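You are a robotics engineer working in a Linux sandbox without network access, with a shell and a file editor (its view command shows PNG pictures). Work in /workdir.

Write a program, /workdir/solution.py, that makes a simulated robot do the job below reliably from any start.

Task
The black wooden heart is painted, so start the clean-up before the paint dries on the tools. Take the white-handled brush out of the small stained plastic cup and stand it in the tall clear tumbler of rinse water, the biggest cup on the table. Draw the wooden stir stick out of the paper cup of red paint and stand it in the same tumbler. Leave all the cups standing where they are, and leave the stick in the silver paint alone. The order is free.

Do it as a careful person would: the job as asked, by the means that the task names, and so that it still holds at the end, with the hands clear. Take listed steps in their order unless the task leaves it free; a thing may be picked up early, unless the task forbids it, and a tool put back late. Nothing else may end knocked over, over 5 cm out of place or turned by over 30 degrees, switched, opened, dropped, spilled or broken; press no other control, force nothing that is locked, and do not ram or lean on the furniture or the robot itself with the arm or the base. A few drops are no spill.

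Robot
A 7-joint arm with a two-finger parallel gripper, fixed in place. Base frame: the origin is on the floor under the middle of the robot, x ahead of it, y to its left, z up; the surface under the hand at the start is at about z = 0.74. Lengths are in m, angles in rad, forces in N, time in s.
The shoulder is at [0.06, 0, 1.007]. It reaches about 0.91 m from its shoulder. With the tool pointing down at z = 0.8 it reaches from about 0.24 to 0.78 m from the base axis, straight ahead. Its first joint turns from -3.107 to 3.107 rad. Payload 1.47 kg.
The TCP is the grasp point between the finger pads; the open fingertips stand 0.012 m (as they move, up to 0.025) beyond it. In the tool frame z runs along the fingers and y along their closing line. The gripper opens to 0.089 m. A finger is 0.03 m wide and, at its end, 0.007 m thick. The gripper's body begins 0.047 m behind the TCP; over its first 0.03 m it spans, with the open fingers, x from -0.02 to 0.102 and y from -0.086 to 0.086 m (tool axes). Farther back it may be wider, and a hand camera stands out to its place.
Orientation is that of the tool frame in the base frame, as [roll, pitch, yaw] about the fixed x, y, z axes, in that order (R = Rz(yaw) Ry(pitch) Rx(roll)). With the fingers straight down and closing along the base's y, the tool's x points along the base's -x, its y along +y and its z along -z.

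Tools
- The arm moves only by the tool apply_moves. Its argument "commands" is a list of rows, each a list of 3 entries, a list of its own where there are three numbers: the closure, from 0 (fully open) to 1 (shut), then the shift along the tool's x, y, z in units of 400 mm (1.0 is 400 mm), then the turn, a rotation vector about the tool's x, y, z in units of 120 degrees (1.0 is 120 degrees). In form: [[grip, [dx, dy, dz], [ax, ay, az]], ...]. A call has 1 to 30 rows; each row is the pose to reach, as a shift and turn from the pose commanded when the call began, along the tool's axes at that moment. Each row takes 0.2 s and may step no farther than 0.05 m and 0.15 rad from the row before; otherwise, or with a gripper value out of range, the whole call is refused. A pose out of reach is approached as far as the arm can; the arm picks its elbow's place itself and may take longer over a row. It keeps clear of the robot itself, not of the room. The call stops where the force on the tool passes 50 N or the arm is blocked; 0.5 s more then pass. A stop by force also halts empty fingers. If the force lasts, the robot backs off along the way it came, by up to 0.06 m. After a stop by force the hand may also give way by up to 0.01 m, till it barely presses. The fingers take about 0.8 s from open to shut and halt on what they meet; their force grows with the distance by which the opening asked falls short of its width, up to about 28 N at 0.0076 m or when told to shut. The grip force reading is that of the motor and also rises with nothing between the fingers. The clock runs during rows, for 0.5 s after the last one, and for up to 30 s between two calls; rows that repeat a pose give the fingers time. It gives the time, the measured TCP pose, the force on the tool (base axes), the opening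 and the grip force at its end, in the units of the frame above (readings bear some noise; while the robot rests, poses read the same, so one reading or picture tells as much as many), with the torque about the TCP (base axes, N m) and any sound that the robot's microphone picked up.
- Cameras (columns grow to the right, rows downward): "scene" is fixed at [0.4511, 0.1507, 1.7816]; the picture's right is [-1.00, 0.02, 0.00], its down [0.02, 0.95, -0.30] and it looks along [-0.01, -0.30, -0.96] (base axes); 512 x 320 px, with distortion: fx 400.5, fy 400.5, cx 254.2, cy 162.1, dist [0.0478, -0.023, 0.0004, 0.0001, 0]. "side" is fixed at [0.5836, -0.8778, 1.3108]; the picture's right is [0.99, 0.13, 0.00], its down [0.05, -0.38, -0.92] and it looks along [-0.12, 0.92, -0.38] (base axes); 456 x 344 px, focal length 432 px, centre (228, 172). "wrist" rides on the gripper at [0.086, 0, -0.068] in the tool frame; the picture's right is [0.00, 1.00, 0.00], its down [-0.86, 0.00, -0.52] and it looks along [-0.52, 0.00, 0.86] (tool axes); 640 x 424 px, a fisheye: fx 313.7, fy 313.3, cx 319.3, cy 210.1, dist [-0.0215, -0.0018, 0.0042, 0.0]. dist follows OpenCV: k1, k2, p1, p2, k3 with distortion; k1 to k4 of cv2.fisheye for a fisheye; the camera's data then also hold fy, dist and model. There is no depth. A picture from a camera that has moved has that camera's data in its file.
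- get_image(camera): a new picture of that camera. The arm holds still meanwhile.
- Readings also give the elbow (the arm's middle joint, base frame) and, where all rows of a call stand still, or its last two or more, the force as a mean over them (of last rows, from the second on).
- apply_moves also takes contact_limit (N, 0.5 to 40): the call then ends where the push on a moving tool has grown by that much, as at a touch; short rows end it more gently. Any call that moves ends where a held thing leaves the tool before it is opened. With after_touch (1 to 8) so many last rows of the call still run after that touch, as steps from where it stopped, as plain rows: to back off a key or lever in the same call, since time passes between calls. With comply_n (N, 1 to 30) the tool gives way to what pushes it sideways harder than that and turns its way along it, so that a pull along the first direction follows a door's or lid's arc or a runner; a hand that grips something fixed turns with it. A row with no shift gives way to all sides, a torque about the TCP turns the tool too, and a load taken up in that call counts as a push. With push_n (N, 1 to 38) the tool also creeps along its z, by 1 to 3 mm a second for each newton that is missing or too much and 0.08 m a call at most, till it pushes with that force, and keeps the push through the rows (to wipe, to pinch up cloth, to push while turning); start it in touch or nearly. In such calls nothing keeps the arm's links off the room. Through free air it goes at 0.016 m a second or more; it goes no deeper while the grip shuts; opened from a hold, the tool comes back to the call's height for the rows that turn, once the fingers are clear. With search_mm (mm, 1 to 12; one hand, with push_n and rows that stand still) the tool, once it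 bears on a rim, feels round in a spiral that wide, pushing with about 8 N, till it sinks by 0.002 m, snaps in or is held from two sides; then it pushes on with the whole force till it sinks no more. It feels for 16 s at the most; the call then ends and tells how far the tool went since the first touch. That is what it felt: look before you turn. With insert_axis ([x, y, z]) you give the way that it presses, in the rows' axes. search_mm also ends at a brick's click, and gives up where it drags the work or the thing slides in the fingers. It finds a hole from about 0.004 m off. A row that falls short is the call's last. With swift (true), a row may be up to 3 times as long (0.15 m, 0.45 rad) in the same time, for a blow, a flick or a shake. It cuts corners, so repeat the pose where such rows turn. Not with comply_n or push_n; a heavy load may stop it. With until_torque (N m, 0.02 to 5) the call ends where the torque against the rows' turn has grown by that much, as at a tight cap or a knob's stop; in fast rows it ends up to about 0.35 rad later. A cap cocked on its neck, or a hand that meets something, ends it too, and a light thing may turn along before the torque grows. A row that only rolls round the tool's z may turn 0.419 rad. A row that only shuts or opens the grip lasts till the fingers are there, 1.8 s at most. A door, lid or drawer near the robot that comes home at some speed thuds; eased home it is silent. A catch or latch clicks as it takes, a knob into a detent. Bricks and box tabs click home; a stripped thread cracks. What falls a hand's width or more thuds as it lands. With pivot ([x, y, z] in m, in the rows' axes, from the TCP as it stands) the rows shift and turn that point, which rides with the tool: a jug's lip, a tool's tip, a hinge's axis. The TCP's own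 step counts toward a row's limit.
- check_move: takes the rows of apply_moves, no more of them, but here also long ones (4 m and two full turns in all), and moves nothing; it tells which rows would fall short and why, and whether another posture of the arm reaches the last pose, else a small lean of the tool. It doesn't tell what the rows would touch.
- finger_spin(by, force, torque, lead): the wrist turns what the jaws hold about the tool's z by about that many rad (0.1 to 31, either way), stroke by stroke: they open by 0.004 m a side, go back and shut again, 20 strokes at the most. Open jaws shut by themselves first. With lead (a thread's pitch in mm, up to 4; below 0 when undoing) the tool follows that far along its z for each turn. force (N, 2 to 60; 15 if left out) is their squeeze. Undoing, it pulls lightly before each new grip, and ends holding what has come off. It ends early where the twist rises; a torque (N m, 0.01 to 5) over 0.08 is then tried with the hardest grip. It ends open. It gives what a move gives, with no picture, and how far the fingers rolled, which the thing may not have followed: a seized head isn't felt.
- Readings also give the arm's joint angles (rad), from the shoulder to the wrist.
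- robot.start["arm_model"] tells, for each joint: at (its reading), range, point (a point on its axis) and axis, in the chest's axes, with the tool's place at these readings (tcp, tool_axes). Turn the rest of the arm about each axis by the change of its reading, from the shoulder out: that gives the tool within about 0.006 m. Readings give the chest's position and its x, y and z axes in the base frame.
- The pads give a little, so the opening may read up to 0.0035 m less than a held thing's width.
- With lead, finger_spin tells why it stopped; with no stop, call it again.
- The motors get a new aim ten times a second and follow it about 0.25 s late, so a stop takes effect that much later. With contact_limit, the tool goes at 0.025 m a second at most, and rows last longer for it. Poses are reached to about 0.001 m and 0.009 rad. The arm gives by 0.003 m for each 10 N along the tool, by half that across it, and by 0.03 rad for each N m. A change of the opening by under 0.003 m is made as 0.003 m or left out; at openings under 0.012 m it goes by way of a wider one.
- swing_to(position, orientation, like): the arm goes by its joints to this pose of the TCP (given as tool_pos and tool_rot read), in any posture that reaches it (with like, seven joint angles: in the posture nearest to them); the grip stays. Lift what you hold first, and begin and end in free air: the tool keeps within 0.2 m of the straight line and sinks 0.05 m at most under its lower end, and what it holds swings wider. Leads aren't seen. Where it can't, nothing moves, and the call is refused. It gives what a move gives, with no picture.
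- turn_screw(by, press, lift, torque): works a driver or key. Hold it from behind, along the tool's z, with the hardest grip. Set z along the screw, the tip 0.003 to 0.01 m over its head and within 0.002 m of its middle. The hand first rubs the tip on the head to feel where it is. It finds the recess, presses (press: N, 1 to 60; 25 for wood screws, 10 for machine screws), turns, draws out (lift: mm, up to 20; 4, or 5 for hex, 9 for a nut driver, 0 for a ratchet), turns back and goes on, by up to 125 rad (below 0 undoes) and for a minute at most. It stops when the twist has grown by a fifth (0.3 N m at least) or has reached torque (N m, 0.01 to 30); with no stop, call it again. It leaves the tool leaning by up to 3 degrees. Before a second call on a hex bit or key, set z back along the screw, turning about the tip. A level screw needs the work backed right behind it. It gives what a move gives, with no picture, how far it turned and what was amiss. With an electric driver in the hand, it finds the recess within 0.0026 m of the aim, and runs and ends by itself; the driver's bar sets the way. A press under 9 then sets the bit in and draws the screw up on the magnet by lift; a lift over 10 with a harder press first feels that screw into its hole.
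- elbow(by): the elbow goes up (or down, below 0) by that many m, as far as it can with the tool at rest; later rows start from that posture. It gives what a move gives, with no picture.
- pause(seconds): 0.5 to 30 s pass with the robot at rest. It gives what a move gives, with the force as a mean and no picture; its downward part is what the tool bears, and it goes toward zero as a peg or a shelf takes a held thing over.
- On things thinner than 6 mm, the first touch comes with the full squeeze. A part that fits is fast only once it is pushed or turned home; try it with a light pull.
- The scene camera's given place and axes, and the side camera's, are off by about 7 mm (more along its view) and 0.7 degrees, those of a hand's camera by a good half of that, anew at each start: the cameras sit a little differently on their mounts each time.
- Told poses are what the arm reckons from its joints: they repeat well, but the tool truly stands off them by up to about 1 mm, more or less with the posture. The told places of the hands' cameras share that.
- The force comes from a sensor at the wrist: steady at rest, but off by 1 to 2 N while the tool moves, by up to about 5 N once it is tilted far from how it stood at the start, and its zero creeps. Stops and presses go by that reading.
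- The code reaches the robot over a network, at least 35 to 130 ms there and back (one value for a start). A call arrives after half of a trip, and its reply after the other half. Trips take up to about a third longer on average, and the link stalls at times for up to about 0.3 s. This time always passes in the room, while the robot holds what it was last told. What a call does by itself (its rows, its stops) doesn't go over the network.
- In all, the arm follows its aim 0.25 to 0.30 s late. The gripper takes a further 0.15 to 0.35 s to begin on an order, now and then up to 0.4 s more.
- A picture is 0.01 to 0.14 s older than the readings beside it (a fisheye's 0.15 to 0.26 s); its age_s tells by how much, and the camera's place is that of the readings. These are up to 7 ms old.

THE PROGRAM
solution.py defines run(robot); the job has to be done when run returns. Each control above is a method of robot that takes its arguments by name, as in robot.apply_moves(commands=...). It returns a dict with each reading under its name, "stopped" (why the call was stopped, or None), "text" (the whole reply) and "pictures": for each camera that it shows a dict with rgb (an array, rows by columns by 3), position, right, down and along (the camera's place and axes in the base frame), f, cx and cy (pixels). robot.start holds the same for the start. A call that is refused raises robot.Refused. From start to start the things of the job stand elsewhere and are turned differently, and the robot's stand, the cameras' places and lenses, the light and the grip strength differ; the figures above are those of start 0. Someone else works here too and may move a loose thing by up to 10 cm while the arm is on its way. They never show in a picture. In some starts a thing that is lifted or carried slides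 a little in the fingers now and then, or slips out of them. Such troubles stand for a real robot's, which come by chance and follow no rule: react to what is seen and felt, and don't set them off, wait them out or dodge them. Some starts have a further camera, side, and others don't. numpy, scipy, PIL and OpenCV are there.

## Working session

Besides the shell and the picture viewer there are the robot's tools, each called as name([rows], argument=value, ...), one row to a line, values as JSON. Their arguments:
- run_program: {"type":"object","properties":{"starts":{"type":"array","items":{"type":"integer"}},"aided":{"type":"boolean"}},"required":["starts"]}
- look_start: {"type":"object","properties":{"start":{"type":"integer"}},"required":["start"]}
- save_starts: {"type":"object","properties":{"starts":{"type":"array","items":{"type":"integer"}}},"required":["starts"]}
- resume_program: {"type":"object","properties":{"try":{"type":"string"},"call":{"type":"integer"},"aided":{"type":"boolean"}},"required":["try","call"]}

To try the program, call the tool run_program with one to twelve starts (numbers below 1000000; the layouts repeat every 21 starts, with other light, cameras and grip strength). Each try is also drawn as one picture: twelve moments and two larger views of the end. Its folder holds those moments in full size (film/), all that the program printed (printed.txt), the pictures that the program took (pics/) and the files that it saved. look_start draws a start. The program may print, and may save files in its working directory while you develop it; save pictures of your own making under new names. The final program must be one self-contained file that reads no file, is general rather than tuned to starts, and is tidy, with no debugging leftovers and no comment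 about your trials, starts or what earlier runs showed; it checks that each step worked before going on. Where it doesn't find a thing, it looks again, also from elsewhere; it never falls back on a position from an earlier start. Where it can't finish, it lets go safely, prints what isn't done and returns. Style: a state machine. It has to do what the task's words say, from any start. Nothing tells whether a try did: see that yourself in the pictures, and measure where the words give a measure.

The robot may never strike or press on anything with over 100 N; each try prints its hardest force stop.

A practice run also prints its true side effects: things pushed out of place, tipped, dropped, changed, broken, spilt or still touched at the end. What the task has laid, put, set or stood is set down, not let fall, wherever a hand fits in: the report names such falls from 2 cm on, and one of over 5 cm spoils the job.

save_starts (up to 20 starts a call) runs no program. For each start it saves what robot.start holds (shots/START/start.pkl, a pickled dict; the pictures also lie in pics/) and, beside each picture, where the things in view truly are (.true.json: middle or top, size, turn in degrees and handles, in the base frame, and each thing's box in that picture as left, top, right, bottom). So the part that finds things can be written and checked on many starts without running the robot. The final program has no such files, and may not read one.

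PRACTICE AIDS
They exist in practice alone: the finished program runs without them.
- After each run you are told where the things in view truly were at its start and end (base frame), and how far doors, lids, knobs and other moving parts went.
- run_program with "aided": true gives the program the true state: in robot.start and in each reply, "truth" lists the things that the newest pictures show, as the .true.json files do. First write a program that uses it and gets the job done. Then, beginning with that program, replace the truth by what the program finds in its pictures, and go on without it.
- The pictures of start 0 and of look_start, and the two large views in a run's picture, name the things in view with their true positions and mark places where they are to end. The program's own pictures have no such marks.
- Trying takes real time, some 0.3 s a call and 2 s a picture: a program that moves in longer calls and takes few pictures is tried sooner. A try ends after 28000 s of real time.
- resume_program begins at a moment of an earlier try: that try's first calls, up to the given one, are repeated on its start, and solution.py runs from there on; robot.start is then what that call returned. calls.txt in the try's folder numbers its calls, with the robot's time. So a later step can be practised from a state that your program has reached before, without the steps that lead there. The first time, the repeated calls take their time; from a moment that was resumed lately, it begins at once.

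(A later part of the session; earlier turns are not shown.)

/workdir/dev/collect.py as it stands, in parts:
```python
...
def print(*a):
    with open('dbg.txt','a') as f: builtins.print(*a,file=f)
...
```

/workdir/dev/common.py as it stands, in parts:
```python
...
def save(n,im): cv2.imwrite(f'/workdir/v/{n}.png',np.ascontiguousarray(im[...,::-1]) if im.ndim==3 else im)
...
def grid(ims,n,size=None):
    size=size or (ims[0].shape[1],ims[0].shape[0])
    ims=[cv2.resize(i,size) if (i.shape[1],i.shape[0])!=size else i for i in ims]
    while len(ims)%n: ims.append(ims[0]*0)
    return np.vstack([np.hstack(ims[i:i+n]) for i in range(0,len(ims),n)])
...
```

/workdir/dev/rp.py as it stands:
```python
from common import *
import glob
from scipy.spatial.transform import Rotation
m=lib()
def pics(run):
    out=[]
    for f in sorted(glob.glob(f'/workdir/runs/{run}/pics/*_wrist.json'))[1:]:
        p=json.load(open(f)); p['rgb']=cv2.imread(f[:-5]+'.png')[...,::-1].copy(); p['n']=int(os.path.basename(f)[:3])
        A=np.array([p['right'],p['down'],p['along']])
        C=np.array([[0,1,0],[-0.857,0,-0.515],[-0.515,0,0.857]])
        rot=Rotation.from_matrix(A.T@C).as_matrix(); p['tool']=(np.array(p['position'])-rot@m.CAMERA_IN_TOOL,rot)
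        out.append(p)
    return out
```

run_program(starts=[480019,130,131,132,133,134,135,136,137,138,139,140])

```text
start 480019: the program ran to its end; ended at 122 s after 80 calls; force stops 0; side effects: none; picture: runs/024_start480019/film.png
truly, at the start (base frame, m): art brush middle [0.822, -0.117, 0.814], turned 179.0 degrees; rinse cup middle [0.309, -0.179, 0.795], turned -164.0 degrees; red stir stick middle [0.577, -0.204, 0.791], turned -20.0 degrees; pearl paint flip lid middle [0.557, -0.348, 0.836], turned to -0.0 degrees (shut 0.0, open 150.0); gold paint flip lid middle [0.532, -0.404, 0.836], turned to -0.0 degrees (shut 0.0, open 150.0); pearl paint cap middle [0.557, -0.348, 0.824], turned -5.0 degrees; gold paint cap middle [0.532, -0.404, 0.824], turned -1.0 degrees; pearl paint bottle middle [0.557, -0.348, 0.784], turned -5.0 degrees; gold paint bottle middle [0.532, -0.404, 0.784], turned -1.0 degrees; red paint cup middle [0.585, -0.189, 0.768], turned -6.0 degrees; red paint tube middle [0.623, -0.09, 0.83], turned 173.0 degrees; gold paint cup middle [0.647, -0.208, 0.768], turned -10.0 degrees; texture paste tube middle [0.68, -0.061, 0.837], turned 169.0 degrees
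truly, at the end (base frame, m): art brush middle [0.32, -0.186, 0.813], turned -128.0 degrees; rinse cup middle [0.309, -0.179, 0.795], turned -164.0 degrees; red stir stick middle [0.306, -0.181, 0.79], turned -85.0 degrees; pearl paint flip lid middle [0.557, -0.348, 0.836], turned to -0.0 degrees (shut 0.0, open 150.0); pearl paint cap middle [0.557, -0.348, 0.824], turned -5.0 degrees; gold paint flip lid middle [0.532, -0.404, 0.836], turned to -0.0 degrees (shut 0.0, open 150.0); gold paint cap middle [0.532, -0.404, 0.824], turned -1.0 degrees; red paint cup middle [0.586, -0.188, 0.768], turned -6.0 degrees; red paint tube middle [0.623, -0.09, 0.83], turned 173.0 degrees; pearl paint bottle middle [0.557, -0.348, 0.784], turned -5.0 degrees; gold paint bottle middle [0.532, -0.404, 0.784], turned -1.0 degrees
truly, parts that move: pearl paint flip lid turns from 0 (shut) to 150 (open) degrees: -0 at the start, -0 to -0 on the way, -0 at the end; gold paint flip lid turns from 0 (shut) to 150 (open) degrees: -0 at the start, -0 to -0 on the way, -0 at the end
The stir stick stands in the tumbler.
The brush stands in the tumbler.

start 130: the program ran to its end; ended at 265 s after 169 calls; force stops 0; side effects: none; picture: runs/024_start130/film.png
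truly, at the start (base frame, m): art brush middle [0.822, -0.067, 0.814], turned 179.0 degrees; rinse cup middle [0.229, -0.063, 0.795], turned 163.0 degrees; red stir stick middle [0.577, -0.154, 0.791], turned -20.0 degrees; pearl paint flip lid middle [0.557, -0.298, 0.836], turned to -0.0 degrees (shut 0.0, open 150.0); red paint tube middle [0.623, -0.04, 0.83], turned 173.0 degrees; pearl paint cap middle [0.557, -0.298, 0.824], turned -5.0 degrees; red paint cup middle [0.585, -0.139, 0.768], turned -6.0 degrees; gold paint flip lid middle [0.532, -0.354, 0.836], turned to -0.0 degrees (shut 0.0, open 150.0); gold paint cap middle [0.532, -0.354, 0.824], turned -1.0 degrees; texture paste tube middle [0.68, -0.011, 0.837], turned 169.0 degrees; pearl paint bottle middle [0.557, -0.298, 0.784], turned -5.0 degrees; gold paint cup middle [0.647, -0.158, 0.768], turned -10.0 degrees; tube cap middle [0.623, -0.04, 0.751], turned 173.0 degrees; gold paint bottle middle [0.532, -0.354, 0.784], turned -1.0 degrees
truly, at the end (base frame, m): art brush middle [0.247, -0.082, 0.82], turned -53.0 degrees; rinse cup middle [0.229, -0.063, 0.795], turned 163.0 degrees; red stir stick middle [0.222, -0.066, 0.79], turned -6.0 degrees; tote lid middle [0.525, 0.445, 0.886], turned -90.0 degrees; storage tote middle [0.525, 0.445, 0.737], turned -90.0 degrees; tote lid middle [0.93, 0.445, 0.886], turned -90.0 degrees
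truly, parts that move: pearl paint flip lid turns from 0 (shut) to 150 (open) degrees: -0 at the start, -0 to -0 on the way, -0 at the end; gold paint flip lid turns from 0 (shut) to 150 (open) degrees: -0 at the start, -0 to -0 on the way, -0 at the end
Leaving the brush: it is not found.
The stir stick stands in the tumbler.
NOT DONE: the brush is not seen standing in the tumbler.

start 131: the program ran to its end; ended at 117 s after 72 calls; force stops 0; side effects: none; picture: runs/024_start131/film.png
truly, at the start (base frame, m): art brush middle [0.872, -0.067, 0.814], turned 179.0 degrees; rinse cup middle [0.383, -0.243, 0.795], turned 125.0 degrees; red stir stick middle [0.627, -0.154, 0.791], turned -20.0 degrees; red paint tube middle [0.673, -0.04, 0.83], turned 173.0 degrees; red paint cup middle [0.635, -0.139, 0.768], turned -6.0 degrees; pearl paint flip lid middle [0.607, -0.298, 0.836], turned to -0.0 degrees (shut 0.0, open 150.0); texture paste tube middle [0.73, -0.011, 0.837], turned 169.0 degrees; pearl paint cap middle [0.607, -0.298, 0.824], turned -5.0 degrees; tube cap middle [0.673, -0.04, 0.751], turned 173.0 degrees; gold paint flip lid middle [0.582, -0.354, 0.836], turned to -0.0 degrees (shut 0.0, open 150.0)
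truly, at the end (base frame, m): art brush middle [0.381, -0.214, 0.822], turned -113.0 degrees; rinse cup middle [0.383, -0.243, 0.795], turned 125.0 degrees; red stir stick middle [0.383, -0.247, 0.791], turned -118.0 degrees; gold paint flip lid middle [0.582, -0.354, 0.836], turned to -0.0 degrees (shut 0.0, open 150.0); gold paint cap middle [0.582, -0.354, 0.824], turned -1.0 degrees; pearl paint flip lid middle [0.607, -0.298, 0.836], turned to -0.0 degrees (shut 0.0, open 150.0); pearl paint cap middle [0.607, -0.298, 0.824], turned -5.0 degrees; gold paint bottle middle [0.582, -0.354, 0.784], turned -1.0 degrees; pearl paint bottle middle [0.607, -0.298, 0.784], turned -5.0 degrees; red paint cup middle [0.635, -0.138, 0.768], turned -5.0 degrees
truly, parts that move: pearl paint flip lid turns from 0 (shut) to 150 (open) degrees: -0 at the start, -0 to -0 on the way, -0 at the end; gold paint flip lid turns from 0 (shut) to 150 (open) degrees: -0 at the start, -0 to -0 on the way, -0 at the end
The stir stick stands in the tumbler.
The brush stands in the tumbler.

start 132: the program ran to its end; ended at 120 s after 72 calls; force stops 0; side effects: none; picture: runs/024_start132/film.png
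truly, at the start (base frame, m): art brush middle [0.822, -0.017, 0.814], turned 179.0 degrees; rinse cup middle [0.366, -0.083, 0.795], turned -12.0 degrees; red stir stick middle [0.577, -0.104, 0.791], turned -20.0 degrees; tote lid middle [0.525, 0.495, 0.886], turned -90.0 degrees
truly, at the end (base frame, m): art brush middle [0.36, -0.098, 0.814], turned -63.0 degrees; rinse cup middle [0.366, -0.083, 0.795], turned -12.0 degrees; red stir stick middle [0.361, -0.083, 0.79], turned -32.0 degrees; pearl paint flip lid middle [0.557, -0.248, 0.836], turned to -0.0 degrees (shut 0.0, open 150.0); pearl paint cap middle [0.557, -0.248, 0.824], turned -5.0 degrees; red paint tube middle [0.623, 0.01, 0.83], turned 173.0 degrees; red paint cup middle [0.584, -0.088, 0.768], turned -4.0 degrees; gold paint flip lid middle [0.532, -0.304, 0.836], turned to -0.0 degrees (shut 0.0, open 150.0); gold paint cap middle [0.532, -0.304, 0.824], turned -1.0 degrees; pearl paint bottle middle [0.557, -0.248, 0.784], turned -5.0 degrees; tube cap middle [0.623, 0.01, 0.751], turned 173.0 degrees; gold paint bottle middle [0.532, -0.304, 0.784], turned -1.0 degrees; texture paste tube middle [0.68, 0.039, 0.837], turned 169.0 degrees; gold paint cup middle [0.647, -0.108, 0.768], turned -10.0 degrees
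truly, parts that move: pearl paint flip lid turns from 0 (shut) to 150 (open) degrees: -0 at the start, -0 to -0 on the way, -0 at the end; gold paint flip lid turns from 0 (shut) to 150 (open) degrees: -0 at the start, -0 to -0 on the way, -0 at the end
The stir stick stands in the tumbler.
The brush stands in the tumbler.

start 133: the program ran to its end; ended at 121 s after 72 calls; force stops 0; side effects: none; picture: runs/024_start133/film.png
truly, at the start (base frame, m): art brush middle [0.822, -0.067, 0.814], turned 179.0 degrees; rinse cup middle [0.374, -0.069, 0.795], turned 3.0 degrees; red stir stick middle [0.577, -0.154, 0.791], turned -20.0 degrees; pearl paint flip lid middle [0.557, -0.298, 0.836], turned to -0.0 degrees (shut 0.0, open 150.0); pearl paint cap middle [0.557, -0.298, 0.824], turned -5.0 degrees; gold paint flip lid middle [0.532, -0.354, 0.836], turned to -0.0 degrees (shut 0.0, open 150.0); gold paint cap middle [0.532, -0.354, 0.824], turned -1.0 degrees; red paint tube middle [0.623, -0.04, 0.83], turned 173.0 degrees; red paint cup middle [0.585, -0.139, 0.768], turned -6.0 degrees; pearl paint bottle middle [0.557, -0.298, 0.784], turned -5.0 degrees; texture paste tube middle [0.68, -0.011, 0.837], turned 169.0 degrees; gold paint bottle middle [0.532, -0.354, 0.784], turned -1.0 degrees; gold paint cup middle [0.647, -0.158, 0.768], turned -10.0 degrees; tube cap middle [0.623, -0.04, 0.751], turned 173.0 degrees; silver stir stick middle [0.732, -0.096, 0.791], turned 87.0 degrees
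truly, at the end (base frame, m): art brush middle [0.373, -0.039, 0.822], turned -116.0 degrees; rinse cup middle [0.374, -0.069, 0.795], turned 3.0 degrees; red stir stick middle [0.372, -0.072, 0.79], turned -52.0 degrees; pearl paint flip lid middle [0.557, -0.298, 0.836], turned to -0.0 degrees (shut 0.0, open 150.0); red paint tube middle [0.623, -0.04, 0.83], turned 173.0 degrees; pearl paint cap middle [0.557, -0.298, 0.824], turned -5.0 degrees; red paint cup middle [0.585, -0.139, 0.768], turned -6.0 degrees; gold paint flip lid middle [0.532, -0.354, 0.836], turned to -0.0 degrees (shut 0.0, open 150.0); gold paint cap middle [0.532, -0.354, 0.824], turned -1.0 degrees; pearl paint bottle middle [0.557, -0.298, 0.784], turned -5.0 degrees; tube cap middle [0.623, -0.04, 0.751], turned 173.0 degrees; texture paste tube middle [0.68, -0.011, 0.837], turned 169.0 degrees; gold paint bottle middle [0.532, -0.354, 0.784], turned -1.0 degrees; gold paint cup middle [0.647, -0.158, 0.768], turned -10.0 degrees
truly, parts that move: pearl paint flip lid turns from 0 (shut) to 150 (open) degrees: -0 at the start, -0 to -0 on the way, -0 at the end; gold paint flip lid turns from 0 (shut) to 150 (open) degrees: -0 at the start, -0 to -0 on the way, -0 at the end
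The stir stick stands in the tumbler.
The brush stands in the tumbler.

start 134: the program ran to its end; ended at 121 s after 76 calls; force stops 0; side effects: none; picture: runs/024_start134/film.png
truly, at the start (base frame, m): art brush middle [0.872, -0.017, 0.814], turned 179.0 degrees; rinse cup middle [0.399, -0.092, 0.795], turned -33.0 degrees; red stir stick middle [0.627, -0.104, 0.791], turned -20.0 degrees; pearl paint flip lid middle [0.607, -0.248, 0.836], turned to -0.0 degrees (shut 0.0, open 150.0); pearl paint cap middle [0.607, -0.248, 0.824], turned -5.0 degrees; gold paint flip lid middle [0.582, -0.304, 0.836], turned to -0.0 degrees (shut 0.0, open 150.0); gold paint cap middle [0.582, -0.304, 0.824], turned -1.0 degrees; red paint cup middle [0.635, -0.089, 0.768], turned -6.0 degrees; red paint tube middle [0.673, 0.01, 0.83], turned 173.0 degrees; pearl paint bottle middle [0.607, -0.248, 0.784], turned -5.0 degrees; gold paint bottle middle [0.582, -0.304, 0.784], turned -1.0 degrees; gold paint cup middle [0.697, -0.108, 0.768], turned -10.0 degrees; texture paste tube middle [0.73, 0.039, 0.837], turned 169.0 degrees; tube cap middle [0.673, 0.01, 0.751], turned 173.0 degrees
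truly, at the end (base frame, m): art brush middle [0.399, -0.063, 0.822], turned -130.0 degrees; rinse cup middle [0.399, -0.092, 0.795], turned -33.0 degrees; red stir stick middle [0.405, -0.097, 0.792], turned -132.0 degrees; pearl paint flip lid middle [0.607, -0.248, 0.836], turned to -0.0 degrees (shut 0.0, open 150.0); pearl paint cap middle [0.607, -0.248, 0.824], turned -5.0 degrees; gold paint flip lid middle [0.582, -0.304, 0.836], turned to -0.0 degrees (shut 0.0, open 150.0); gold paint cap middle [0.582, -0.304, 0.824], turned -1.0 degrees; pearl paint bottle middle [0.607, -0.248, 0.784], turned -5.0 degrees; gold paint bottle middle [0.582, -0.304, 0.784], turned -1.0 degrees; red paint cup middle [0.636, -0.089, 0.768], turned -7.0 degrees; red paint tube middle [0.673, 0.01, 0.83], turned 173.0 degrees
truly, parts that move: pearl paint flip lid turns from 0 (shut) to 150 (open) degrees: -0 at the start, -0 to -0 on the way, -0 at the end; gold paint flip lid turns from 0 (shut) to 150 (open) degrees: -0 at the start, -0 to -0 on the way, -0 at the end
The stir stick stands in the tumbler.
The brush stands in the tumbler.

start 135: the program ran to its end; ended at 118 s after 77 calls; force stops 0; side effects: none; picture: runs/024_start135/film.png
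truly, at the start (base frame, m): art brush middle [0.822, -0.017, 0.814], turned 179.0 degrees; rinse cup middle [0.266, -0.061, 0.795], turned 17.0 degrees; red stir stick middle [0.577, -0.104, 0.791], turned -20.0 degrees; red paint tube middle [0.623, 0.01, 0.83], turned 173.0 degrees
truly, at the end (base frame, m): art brush middle [0.259, -0.083, 0.819], turned -79.0 degrees; rinse cup middle [0.266, -0.061, 0.795], turned 17.0 degrees; red stir stick middle [0.26, -0.061, 0.79], turned -32.0 degrees; pearl paint flip lid middle [0.557, -0.248, 0.836], turned to -0.0 degrees (shut 0.0, open 150.0); pearl paint cap middle [0.557, -0.248, 0.824], turned -5.0 degrees; gold paint flip lid middle [0.532, -0.304, 0.836], turned to -0.0 degrees (shut 0.0, open 150.0); gold paint cap middle [0.532, -0.304, 0.824], turned -1.0 degrees; red paint cup middle [0.59, -0.091, 0.768], turned -6.0 degrees; red paint tube middle [0.623, 0.01, 0.83], turned 173.0 degrees
truly, parts that move: pearl paint flip lid turns from 0 (shut) to 150 (open) degrees: -0 at the start, -0 to -0 on the way, -0 at the end; gold paint flip lid turns from 0 (shut) to 150 (open) degrees: -0 at the start, -0 to -0 on the way, -0 at the end
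The stir stick stands in the tumbler.
The brush stands in the tumbler.

start 136: the program ran to its end; ended at 118 s after 72 calls; force stops 0; side effects: none; picture: runs/024_start136/film.png
truly, at the start (base frame, m): art brush middle [0.872, -0.067, 0.814], turned 179.0 degrees; rinse cup middle [0.48, -0.072, 0.795], turned -118.0 degrees; red stir stick middle [0.627, -0.154, 0.791], turned -20.0 degrees
truly, at the end (base frame, m): art brush middle [0.455, -0.086, 0.822], turned -173.0 degrees; rinse cup middle [0.48, -0.072, 0.795], turned -118.0 degrees; red stir stick middle [0.484, -0.076, 0.791], turned -101.0 degrees; red paint tube middle [0.673, -0.04, 0.83], turned 173.0 degrees; texture paste tube middle [0.73, -0.011, 0.837], turned 169.0 degrees; red paint cup middle [0.635, -0.138, 0.768], turned -6.0 degrees; tube cap middle [0.673, -0.04, 0.751], turned 173.0 degrees; pearl paint flip lid middle [0.607, -0.298, 0.836], turned to -0.0 degrees (shut 0.0, open 150.0); pearl paint cap middle [0.607, -0.298, 0.824], turned -5.0 degrees; gold paint cup middle [0.697, -0.158, 0.768], turned -10.0 degrees; tube cap middle [0.73, -0.011, 0.754], turned 169.0 degrees; pearl paint bottle middle [0.607, -0.298, 0.784], turned -5.0 degrees; gold paint flip lid middle [0.582, -0.354, 0.836], turned to -0.0 degrees (shut 0.0, open 150.0); silver stir stick middle [0.782, -0.096, 0.791], turned 87.0 degrees; silver paint cup middle [0.764, -0.095, 0.768], turned -14.0 degrees; gold paint cap middle [0.582, -0.354, 0.824], turned -1.0 degrees
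truly, parts that move: pearl paint flip lid turns from 0 (shut) to 150 (open) degrees: -0 at the start, -0 to -0 on the way, -0 at the end; gold paint flip lid turns from 0 (shut) to 150 (open) degrees: -0 at the start, -0 to -0 on the way, -0 at the end
The stir stick stands in the tumbler.
The brush stands in the tumbler.

start 137: the program ran to its end; ended at 117 s after 73 calls; force stops 0; side effects: none; picture: runs/024_start137/film.png
truly, at the start (base frame, m): art brush middle [0.822, -0.017, 0.814], turned 179.0 degrees; rinse cup middle [0.285, -0.042, 0.795], turned 9.0 degrees; red stir stick middle [0.577, -0.104, 0.791], turned -20.0 degrees; gold paint flip lid middle [0.532, -0.304, 0.836], turned to -0.0 degrees (shut 0.0, open 150.0); pearl paint flip lid middle [0.557, -0.248, 0.836], turned to -0.0 degrees (shut 0.0, open 150.0); gold paint cap middle [0.532, -0.304, 0.824], turned -1.0 degrees; pearl paint cap middle [0.557, -0.248, 0.824], turned -5.0 degrees; gold paint bottle middle [0.532, -0.304, 0.784], turned -1.0 degrees; pearl paint bottle middle [0.557, -0.248, 0.784], turned -5.0 degrees; red paint cup middle [0.585, -0.089, 0.768], turned -6.0 degrees; red paint tube middle [0.623, 0.01, 0.83], turned 173.0 degrees; gold paint cup middle [0.647, -0.108, 0.768], turned -10.0 degrees
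truly, at the end (base frame, m): art brush middle [0.277, -0.032, 0.813], turned -31.0 degrees; rinse cup middle [0.285, -0.042, 0.795], turned 9.0 degrees; red stir stick middle [0.284, -0.045, 0.79], turned -18.0 degrees; pearl paint flip lid middle [0.557, -0.248, 0.836], turned to -0.0 degrees (shut 0.0, open 150.0); pearl paint cap middle [0.557, -0.248, 0.824], turned -5.0 degrees; gold paint flip lid middle [0.532, -0.304, 0.836], turned to -0.0 degrees (shut 0.0, open 150.0); gold paint cap middle [0.532, -0.304, 0.824], turned -1.0 degrees; red paint cup middle [0.586, -0.089, 0.768], turned -6.0 degrees; red paint tube middle [0.623, 0.01, 0.83], turned 173.0 degrees; pearl paint bottle middle [0.557, -0.248, 0.784], turned -5.0 degrees; gold paint bottle middle [0.532, -0.304, 0.784], turned -1.0 degrees
truly, parts that move: gold paint flip lid turns from 0 (shut) to 150 (open) degrees: -0 at the start, -0 to -0 on the way, -0 at the end; pearl paint flip lid turns from 0 (shut) to 150 (open) degrees: -0 at the start, -0 to -0 on the way, -0 at the end
The stir stick stands in the tumbler.
The brush stands in the tumbler.

start 138: the program ran to its end; ended at 121 s after 72 calls; force stops 0; side effects: none; picture: runs/024_start138/film.png
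truly, at the start (base frame, m): art brush middle [0.822, -0.017, 0.814], turned 179.0 degrees; rinse cup middle [0.354, -0.1, 0.795], turned 53.0 degrees; red stir stick middle [0.577, -0.104, 0.791], turned -20.0 degrees; gold paint flip lid middle [0.532, -0.304, 0.836], turned to -0.0 degrees (shut 0.0, open 150.0); gold paint cap middle [0.532, -0.304, 0.824], turned -1.0 degrees; pearl paint flip lid middle [0.557, -0.248, 0.836], turned to -0.0 degrees (shut 0.0, open 150.0); pearl paint cap middle [0.557, -0.248, 0.824], turned -5.0 degrees; gold paint bottle middle [0.532, -0.304, 0.784], turned -1.0 degrees; pearl paint bottle middle [0.557, -0.248, 0.784], turned -5.0 degrees; portion cup middle [0.694, -0.321, 0.766], turned 161.0 degrees
truly, at the end (base frame, m): art brush middle [0.375, -0.089, 0.819], turned -137.0 degrees; rinse cup middle [0.354, -0.1, 0.795], turned 53.0 degrees; red stir stick middle [0.354, -0.105, 0.79], turned -71.0 degrees; pearl paint flip lid middle [0.557, -0.248, 0.836], turned to -0.0 degrees (shut 0.0, open 150.0); pearl paint cap middle [0.557, -0.248, 0.824], turned -5.0 degrees; gold paint flip lid middle [0.532, -0.304, 0.836], turned to -0.0 degrees (shut 0.0, open 150.0); gold paint cap middle [0.532, -0.304, 0.824], turned -1.0 degrees; red paint cup middle [0.584, -0.088, 0.768], turned -5.0 degrees; pearl paint bottle middle [0.557, -0.248, 0.784], turned -5.0 degrees; red paint tube middle [0.623, 0.01, 0.83], turned 173.0 degrees; gold paint bottle middle [0.532, -0.304, 0.784], turned -1.0 degrees; gold paint cup middle [0.647, -0.108, 0.768], turned -10.0 degrees; tube cap middle [0.623, 0.01, 0.751], turned 173.0 degrees
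truly, parts that move: gold paint flip lid turns from 0 (shut) to 150 (open) degrees: -0 at the start, -0 to -0 on the way, -0 at the end; pearl paint flip lid turns from 0 (shut) to 150 (open) degrees: -0 at the start, -0 to -0 on the way, -0 at the end
The stir stick stands in the tumbler.
The brush stands in the tumbler.

start 139: the program ran to its end; ended at 128 s after 85 calls; force stops 0; side effects: none; picture: runs/024_start139/film.png
truly, at the start (base frame, m): art brush middle [0.822, -0.017, 0.814], turned 179.0 degrees; rinse cup middle [0.287, -0.147, 0.795], turned -66.0 degrees; red stir stick middle [0.577, -0.104, 0.791], turned -20.0 degrees; pearl paint flip lid middle [0.557, -0.248, 0.836], turned to -0.0 degrees (shut 0.0, open 150.0); gold paint flip lid middle [0.532, -0.304, 0.836], turned to -0.0 degrees (shut 0.0, open 150.0); pearl paint cap middle [0.557, -0.248, 0.824], turned -5.0 degrees; gold paint cap middle [0.532, -0.304, 0.824], turned -1.0 degrees; pearl paint bottle middle [0.557, -0.248, 0.784], turned -5.0 degrees; gold paint bottle middle [0.532, -0.304, 0.784], turned -1.0 degrees; red paint cup middle [0.585, -0.089, 0.768], turned -6.0 degrees; red paint tube middle [0.623, 0.01, 0.83], turned 173.0 degrees; gold paint cup middle [0.647, -0.108, 0.768], turned -10.0 degrees; portion cup middle [0.694, -0.321, 0.766], turned 161.0 degrees
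truly, at the end (base frame, m): art brush middle [0.298, -0.173, 0.821], turned -113.0 degrees; rinse cup middle [0.287, -0.147, 0.795], turned -66.0 degrees; red stir stick middle [0.284, -0.147, 0.79], turned -99.0 degrees; pearl paint flip lid middle [0.557, -0.248, 0.836], turned to -0.0 degrees (shut 0.0, open 150.0); pearl paint cap middle [0.557, -0.248, 0.824], turned -5.0 degrees; gold paint flip lid middle [0.532, -0.304, 0.836], turned to -0.0 degrees (shut 0.0, open 150.0); gold paint cap middle [0.532, -0.304, 0.824], turned -1.0 degrees; red paint cup middle [0.586, -0.089, 0.768], turned -6.0 degrees; pearl paint bottle middle [0.557, -0.248, 0.784], turned -5.0 degrees; gold paint bottle middle [0.532, -0.304, 0.784], turned -1.0 degrees; red paint tube middle [0.623, 0.01, 0.83], turned 173.0 degrees
truly, parts that move: pearl paint flip lid turns from 0 (shut) to 150 (open) degrees: -0 at the start, -0 to -0 on the way, -0 at the end; gold paint flip lid turns from 0 (shut) to 150 (open) degrees: -0 at the start, -0 to -0 on the way, -0 at the end
The stir stick stands in the tumbler.
The brush stands in the tumbler.

start 140: the program ran to its end; ended at 122 s after 72 calls; force stops 0; side effects: none; picture: runs/024_start140/film.png
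truly, at the start (base frame, m): art brush middle [0.872, -0.067, 0.814], turned 179.0 degrees; rinse cup middle [0.427, -0.066, 0.795], turned 24.0 degrees; red stir stick middle [0.627, -0.154, 0.791], turned -20.0 degrees; tote lid middle [0.575, 0.445, 0.886], turned -90.0 degrees
truly, at the end (base frame, m): art brush middle [0.452, -0.082, 0.822], turned 129.0 degrees; rinse cup middle [0.427, -0.066, 0.795], turned 24.0 degrees; red stir stick middle [0.424, -0.066, 0.79], turned -61.0 degrees; red paint tube middle [0.673, -0.04, 0.83], turned 173.0 degrees; red paint cup middle [0.635, -0.139, 0.768], turned -6.0 degrees; tube cap middle [0.673, -0.04, 0.751], turned 173.0 degrees; pearl paint flip lid middle [0.607, -0.298, 0.836], turned to -0.0 degrees (shut 0.0, open 150.0); texture paste tube middle [0.73, -0.011, 0.837], turned 169.0 degrees; pearl paint cap middle [0.607, -0.298, 0.824], turned -5.0 degrees
truly, parts that move: pearl paint flip lid turns from 0 (shut) to 150 (open) degrees: -0 at the start, -0 to -0 on the way, -0 at the end; gold paint flip lid turns from 0 (shut) to 150 (open) degrees: -0 at the start, -0 to -0 on the way, -0 at the end
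The stir stick stands in the tumbler.
The brush stands in the tumbler.
```

```bash
cd /workdir/dev && cat ../runs/024_start130/calls.txt | awk '{printf "%s:%s:%s ", $1,$2,substr($4,1,5)}'; echo; python3 -c "
from rp import *
P=pics('024_start130')
for p in P: print(p['n'],p['tool'][0],p['tool'][1][:,2],p['position'])
ims=[]
for p in P:
    im=p['rgb'].copy(); cv2.putText(im,str(p['n']),(10,40),0,1.3,(255,255,0),3); ims.append(im)
save('f1',grid(ims,7,(320,212)))
"
```

```text
1:3.3:swing 2:3.4:get_i 3:6.2:swing 4:6.3:get_i 5:7.6:swing 6:7.7:get_i 7:9.3:swing 8:9.4:get_i 9:21.1:swing 10:21.2:get_i 11:22.7:swing 12:22.8:get_i 13:25.2:swing 14:25.3:get_i 15:27.3:swing 16:27.4:get_i 17:31.2:swing 18:31.3:check 19:32.9:apply 20:34.4:apply 21:34.6:get_i 22:35.5:apply 23:37.2:apply 24:38.8:apply 25:40.8:apply 26:42.6:apply 27:43.6:check 28:46.0:apply 29:46.1:get_i 30:47.6:apply 31:47.7:get_i 32:52.9:apply 33:56.5:apply 34:56.6:get_i 35:58.1:apply 36:59.7:apply 37:61.2:apply 38:63.0:apply 39:65.0:swing 40:67.8:swing 41:67.9:get_i 42:70.3:swing 43:70.4:get_i 44:72.3:swing 45:72.4:get_i 46:75.7:swing 47:75.8:get_i 48:77.7:swing 49:77.8:get_i 50:83.9:swing 51:84.0:check 52:85.8:apply 53:87.2:apply 54:87.3:get_i 55:88.2:apply 56:89.8:apply 57:91.4:apply 58:93.5:apply 59:95.4:apply 60:96.4:check 61:100.7:apply 62:101.0:get_i 63:103.0:apply 64:103.1:get_i 65:108.6:apply 66:111.5:apply 67:111.5:get_i 68:113.1:apply 69:114.7:apply 70:116.0:apply 71:117.8:apply 72:119.3:swing 73:119.4:get_i 74:121.8:swing 75:122.0:get_i 76:123.8:swing 77:124.0:get_i 78:127.8:swing 79:127.9:get_i 80:130.7:swing 81:130.8:get_i 82:133.0:swing 83:133.1:get_i 84:135.4:swing 85:135.6:get_i 86:141.6:swing 87:141.7:get_i 88:144.0:swing 89:144.1:get_i 90:146.8:swing 91:146.9:get_i 92:155.4:swing 93:155.5:get_i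 94:157.1:swing 95:157.2:get_i 96:158.7:swing 97:158.8:get_i 98:172.1:swing 99:172.2:get_i 100:173.8:swing 101:173.9:get_i 102:176.3:swing 103:176.4:get_i 104:177.8:swing 105:177.9:get_i 106:181.6:swing 107:181.7:get_i 108:183.7:swing 109:183.9:get_i 110:186.0:swing 111:186.1:get_i 112:187.7:swing 113:187.9:get_i 114:193.6:swing 115:193.7:get_i 116:196.0:swing 117:196.1:get_i 118:198.8:swing 119:198.9:get_i 120:207.5:swing 121:207.6:get_i 122:209.3:swing 123:209.4:get_i 124:211.6:swing 125:211.7:get_i 126:226.0:swing 127:226.1:get_i 128:227.7:swing 129:227.8:get_i 130:231.0:swing 131:231.1:get_i 132:232.6:swing 133:232.7:get_i 134:236.6:swing 135:236.7:get_i 136:238.9:swing 137:239.0:get_i 138:240.3:swing 139:240.5:get_i 140:242.8:swing 141:242.9:get_i 142:248.8:swing 143:249.0:get_i 144:250.5:swing 145:250.6:get_i 146:253.4:swing 147:253.5:get_i 148:261.7:swing 149:261.9:get_i 150:263.5:swing 151:263.6:get_i 152:265.1:swing 153:265.2:get_i 
2 [ 0.3654 -0.0006  1.1143] [ 0.368   0.0013 -0.9298] [0.4203, -0.0007, 1.2092]
5 [0.6733 0.118  1.1103] [ 0.4389  0.0738 -0.8955] [0.7193, 0.1263, 1.2095]
7 [ 0.6674 -0.1815  1.1116] [ 0.4136 -0.1068 -0.9042] [0.7144, -0.1945, 1.2098]
9 [ 0.3748 -0.3169  1.1117] [ 0.3309 -0.2761 -0.9024] [0.4117, -0.3481, 1.2101]
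13 [ 0.2389 -0.0819  1.0445] [ 0.0745 -0.0457 -0.9962] [0.2798, -0.1512, 1.119]
15 [ 0.2416 -0.0155  1.0412] [ 0.1339 -0.1807 -0.9744] [0.3177, -0.0015, 1.1188]
18 [ 0.4792 -0.1217  1.0223] [ 0.5172 -0.0467 -0.8546] [0.511, -0.0806, 1.1189]
20 [ 0.6006 -0.15    1.0431] [ 0.0794 -0.0539 -0.9954] [0.6785, -0.1663, 1.1185]
26 [ 0.556  -0.195   0.8676] [ 0.1748  0.3968 -0.9011] [0.5758, -0.1512, 0.9662]
36 [ 0.2435 -0.0528  1.0511] [-0.0975  0.0537 -0.9938] [0.3244, -0.0134, 1.1137]
38 [ 0.2283 -0.0622  0.9688] [-0.1478  0.0145 -0.9889] [0.3112, -0.0186, 1.0258]
43 [ 0.2242 -0.062   0.8407] [-0.1556  0.0148 -0.9877] [0.3079, -0.0191, 0.897]
56 [ 0.2406 -0.0993  1.0496] [-0.0624 -0.0086 -0.998 ] [0.2374, -0.1844, 1.1187]
59 [ 0.2414 -0.079   1.044 ] [ 0.096   0.0287 -0.995 ] [0.3159, -0.1088, 1.1187]
61 [0.2248 0.0167 1.0439] [ 0.1769 -0.2579 -0.9498] [0.2961, 0.0527, 1.119]
64 [ 0.7162 -0.0557  1.0192] [ 0.5468 -0.1457 -0.8245] [0.7302, -0.0995, 1.1187]
66 [ 0.7788 -0.0807  1.0275] [ 0.3284  0.0458 -0.9434] [0.8371, -0.0955, 1.1192]
72 [ 0.8034 -0.0281  0.9097] [ 0.3644 -0.2651 -0.8927] [0.7107, -0.0613, 0.9579]
83 [ 0.3086 -0.1014  1.0858] [-0.1871  0.1713 -0.9673] [0.3939, -0.154, 1.1303]
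85 [ 0.2578 -0.0752  1.0045] [-0.41    0.2962 -0.8626] [0.3511, -0.1307, 1.0199]
89 [ 0.2504 -0.0714  0.8823] [-0.4123  0.2966 -0.8614] [0.3438, -0.1268, 0.8975]
96 [ 0.2569 -0.0578  1.0444] [ 0.0738 -0.0739 -0.9945] [0.3359, -0.0696, 1.1195]
102 [ 0.24   -0.1075  1.0499] [-0.0377 -0.0069 -0.9993] [0.2314, -0.1923, 1.1189]
104 [0.2282 0.0018 1.0403] [ 0.1938 -0.2517 -0.9482] [0.2989, 0.0323, 1.1184]
106 [ 0.3661 -0.0001  1.1146] [ 0.369  -0.0009 -0.9294] [0.4209, 0.0002, 1.2095]
109 [0.6733 0.1185 1.1095] [ 0.44    0.0776 -0.8947] [0.7192, 0.1266, 1.2088]
111 [ 0.6679 -0.1784  1.1111] [ 0.4103 -0.1087 -0.9054] [0.7153, -0.1908, 1.2092]
113 [ 0.3767 -0.3165  1.1115] [ 0.326  -0.2763 -0.9041] [0.4143, -0.3474, 1.2097]
116 [ 0.5711 -0.4006  1.109 ] [ 0.3942 -0.2746 -0.877 ] [0.6062, -0.4251, 1.21]
118 [ 0.2436 -0.5206  1.1103] [ 0.1928 -0.4029 -0.8947] [0.2632, -0.5628, 1.2096]
122 [ 0.2631 -0.2251  1.1186] [ 0.0371 -0.3006 -0.953 ] [0.2835, -0.2834, 1.2092]
125 [0.276  0.1933 1.1191] [ 0.2331  0.1673 -0.958 ] [0.3275, 0.2294, 1.2089]
127 [0.2755 0.4782 1.1105] [ 0.2127  0.3722 -0.9035] [0.2997, 0.5203, 1.2088]
129 [0.5758 0.3582 1.1083] [ 0.4103  0.2567 -0.8751] [0.6119, 0.3804, 1.2094]
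132 [ 0.2386 -0.0204  1.0409] [ 0.1355 -0.1803 -0.9742] [0.3146, -0.0079, 1.1189]
135 [ 0.2344 -0.0858  1.0441] [ 0.0693 -0.0515 -0.9963] [0.2742, -0.1556, 1.1187]
137 [ 0.5658 -0.1112  1.0357] [ 0.2943 -0.1186 -0.9483] [0.62, -0.0637, 1.1183]
139 [ 0.5916 -0.2086  1.0394] [ 0.2052  0.1127 -0.9722] [0.6563, -0.2486, 1.1184]
142 [ 0.3654 -0.0006  1.1135] [ 0.3699  0.0019 -0.9291] [0.4201, -0.0011, 1.2085]
144 [0.674  0.1192 1.109 ] [ 0.4403  0.0758 -0.8947] [0.7198, 0.1274, 1.2083]
146 [ 0.6679 -0.1783  1.1106] [ 0.4128 -0.1054 -0.9047] [0.7151, -0.1908, 1.2088]
148 [ 0.3761 -0.3152  1.1108] [ 0.3291 -0.2756 -0.9032] [0.4133, -0.3463, 1.2091]
151 [ 0.5722 -0.3991  1.108 ] [ 0.3911 -0.2765 -0.8778] [0.6074, -0.4236, 1.2089]
153 [ 0.2434 -0.52    1.1096] [ 0.1888 -0.4069 -0.8937] [0.263, -0.562, 1.209]
157 [ 0.2633 -0.225   1.118 ] [ 0.0407 -0.296  -0.9543] [0.2831, -0.2839, 1.2084]
160 [0.2762 0.1929 1.1186] [ 0.2336  0.1628 -0.9586] [0.3276, 0.2294, 1.2083]
162 [0.2753 0.4776 1.1108] [ 0.2111  0.3728 -0.9036] [0.2997, 0.5196, 1.2091]
164 [0.574  0.3606 1.108 ] [ 0.4067  0.2562 -0.8769] [0.6101, 0.3834, 1.209]
167 [ 0.2386 -0.0204  1.0411] [ 0.1328 -0.178  -0.975 ] [0.3148, -0.008, 1.119]
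170 [ 0.2344 -0.0863  1.0445] [ 0.0704 -0.049  -0.9963] [0.2738, -0.1564, 1.119]
172 [ 0.6469 -0.072   1.0368] [ 0.3051 -0.1099 -0.946 ] [0.6969, -0.0188, 1.1186]
174 [ 0.6811 -0.1657  1.0417] [ 0.1847  0.1466 -0.9718] [0.7502, -0.1998, 1.1197]
176 [ 0.3651 -0.0009  1.1146] [ 0.3714 -0.0001 -0.9285] [0.4197, -0.001, 1.2097]
179 [0.6737 0.1185 1.1098] [ 0.4384  0.0724 -0.8959] [0.7198, 0.1268, 1.2089]
181 [ 0.667  -0.1812  1.1108] [ 0.4129 -0.1088 -0.9042] [0.714, -0.1941, 1.209]
183 [ 0.3774 -0.3162  1.111 ] [ 0.3275 -0.2764 -0.9035] [0.4149, -0.3471, 1.2093]
185 [ 0.571  -0.4006  1.1086] [ 0.3965 -0.2767 -0.8754] [0.6059, -0.4246, 1.2097]
187 [ 0.24   -0.5204  1.1099] [ 0.1913 -0.4038 -0.8946] [0.2594, -0.5627, 1.2092]
192 [ 0.2627 -0.2259  1.1176] [ 0.0391 -0.3015 -0.9527] [0.2825, -0.2843, 1.2083]
194 [0.2767 0.1934 1.1186] [ 0.234   0.1663 -0.9579] [0.3283, 0.2293, 1.2084]
196 [0.2753 0.4778 1.1103] [ 0.2086  0.3693 -0.9056] [0.3001, 0.5201, 1.2084]
198 [0.5757 0.3586 1.1078] [ 0.4091  0.2584 -0.8751] [0.6116, 0.3811, 1.2089]
```

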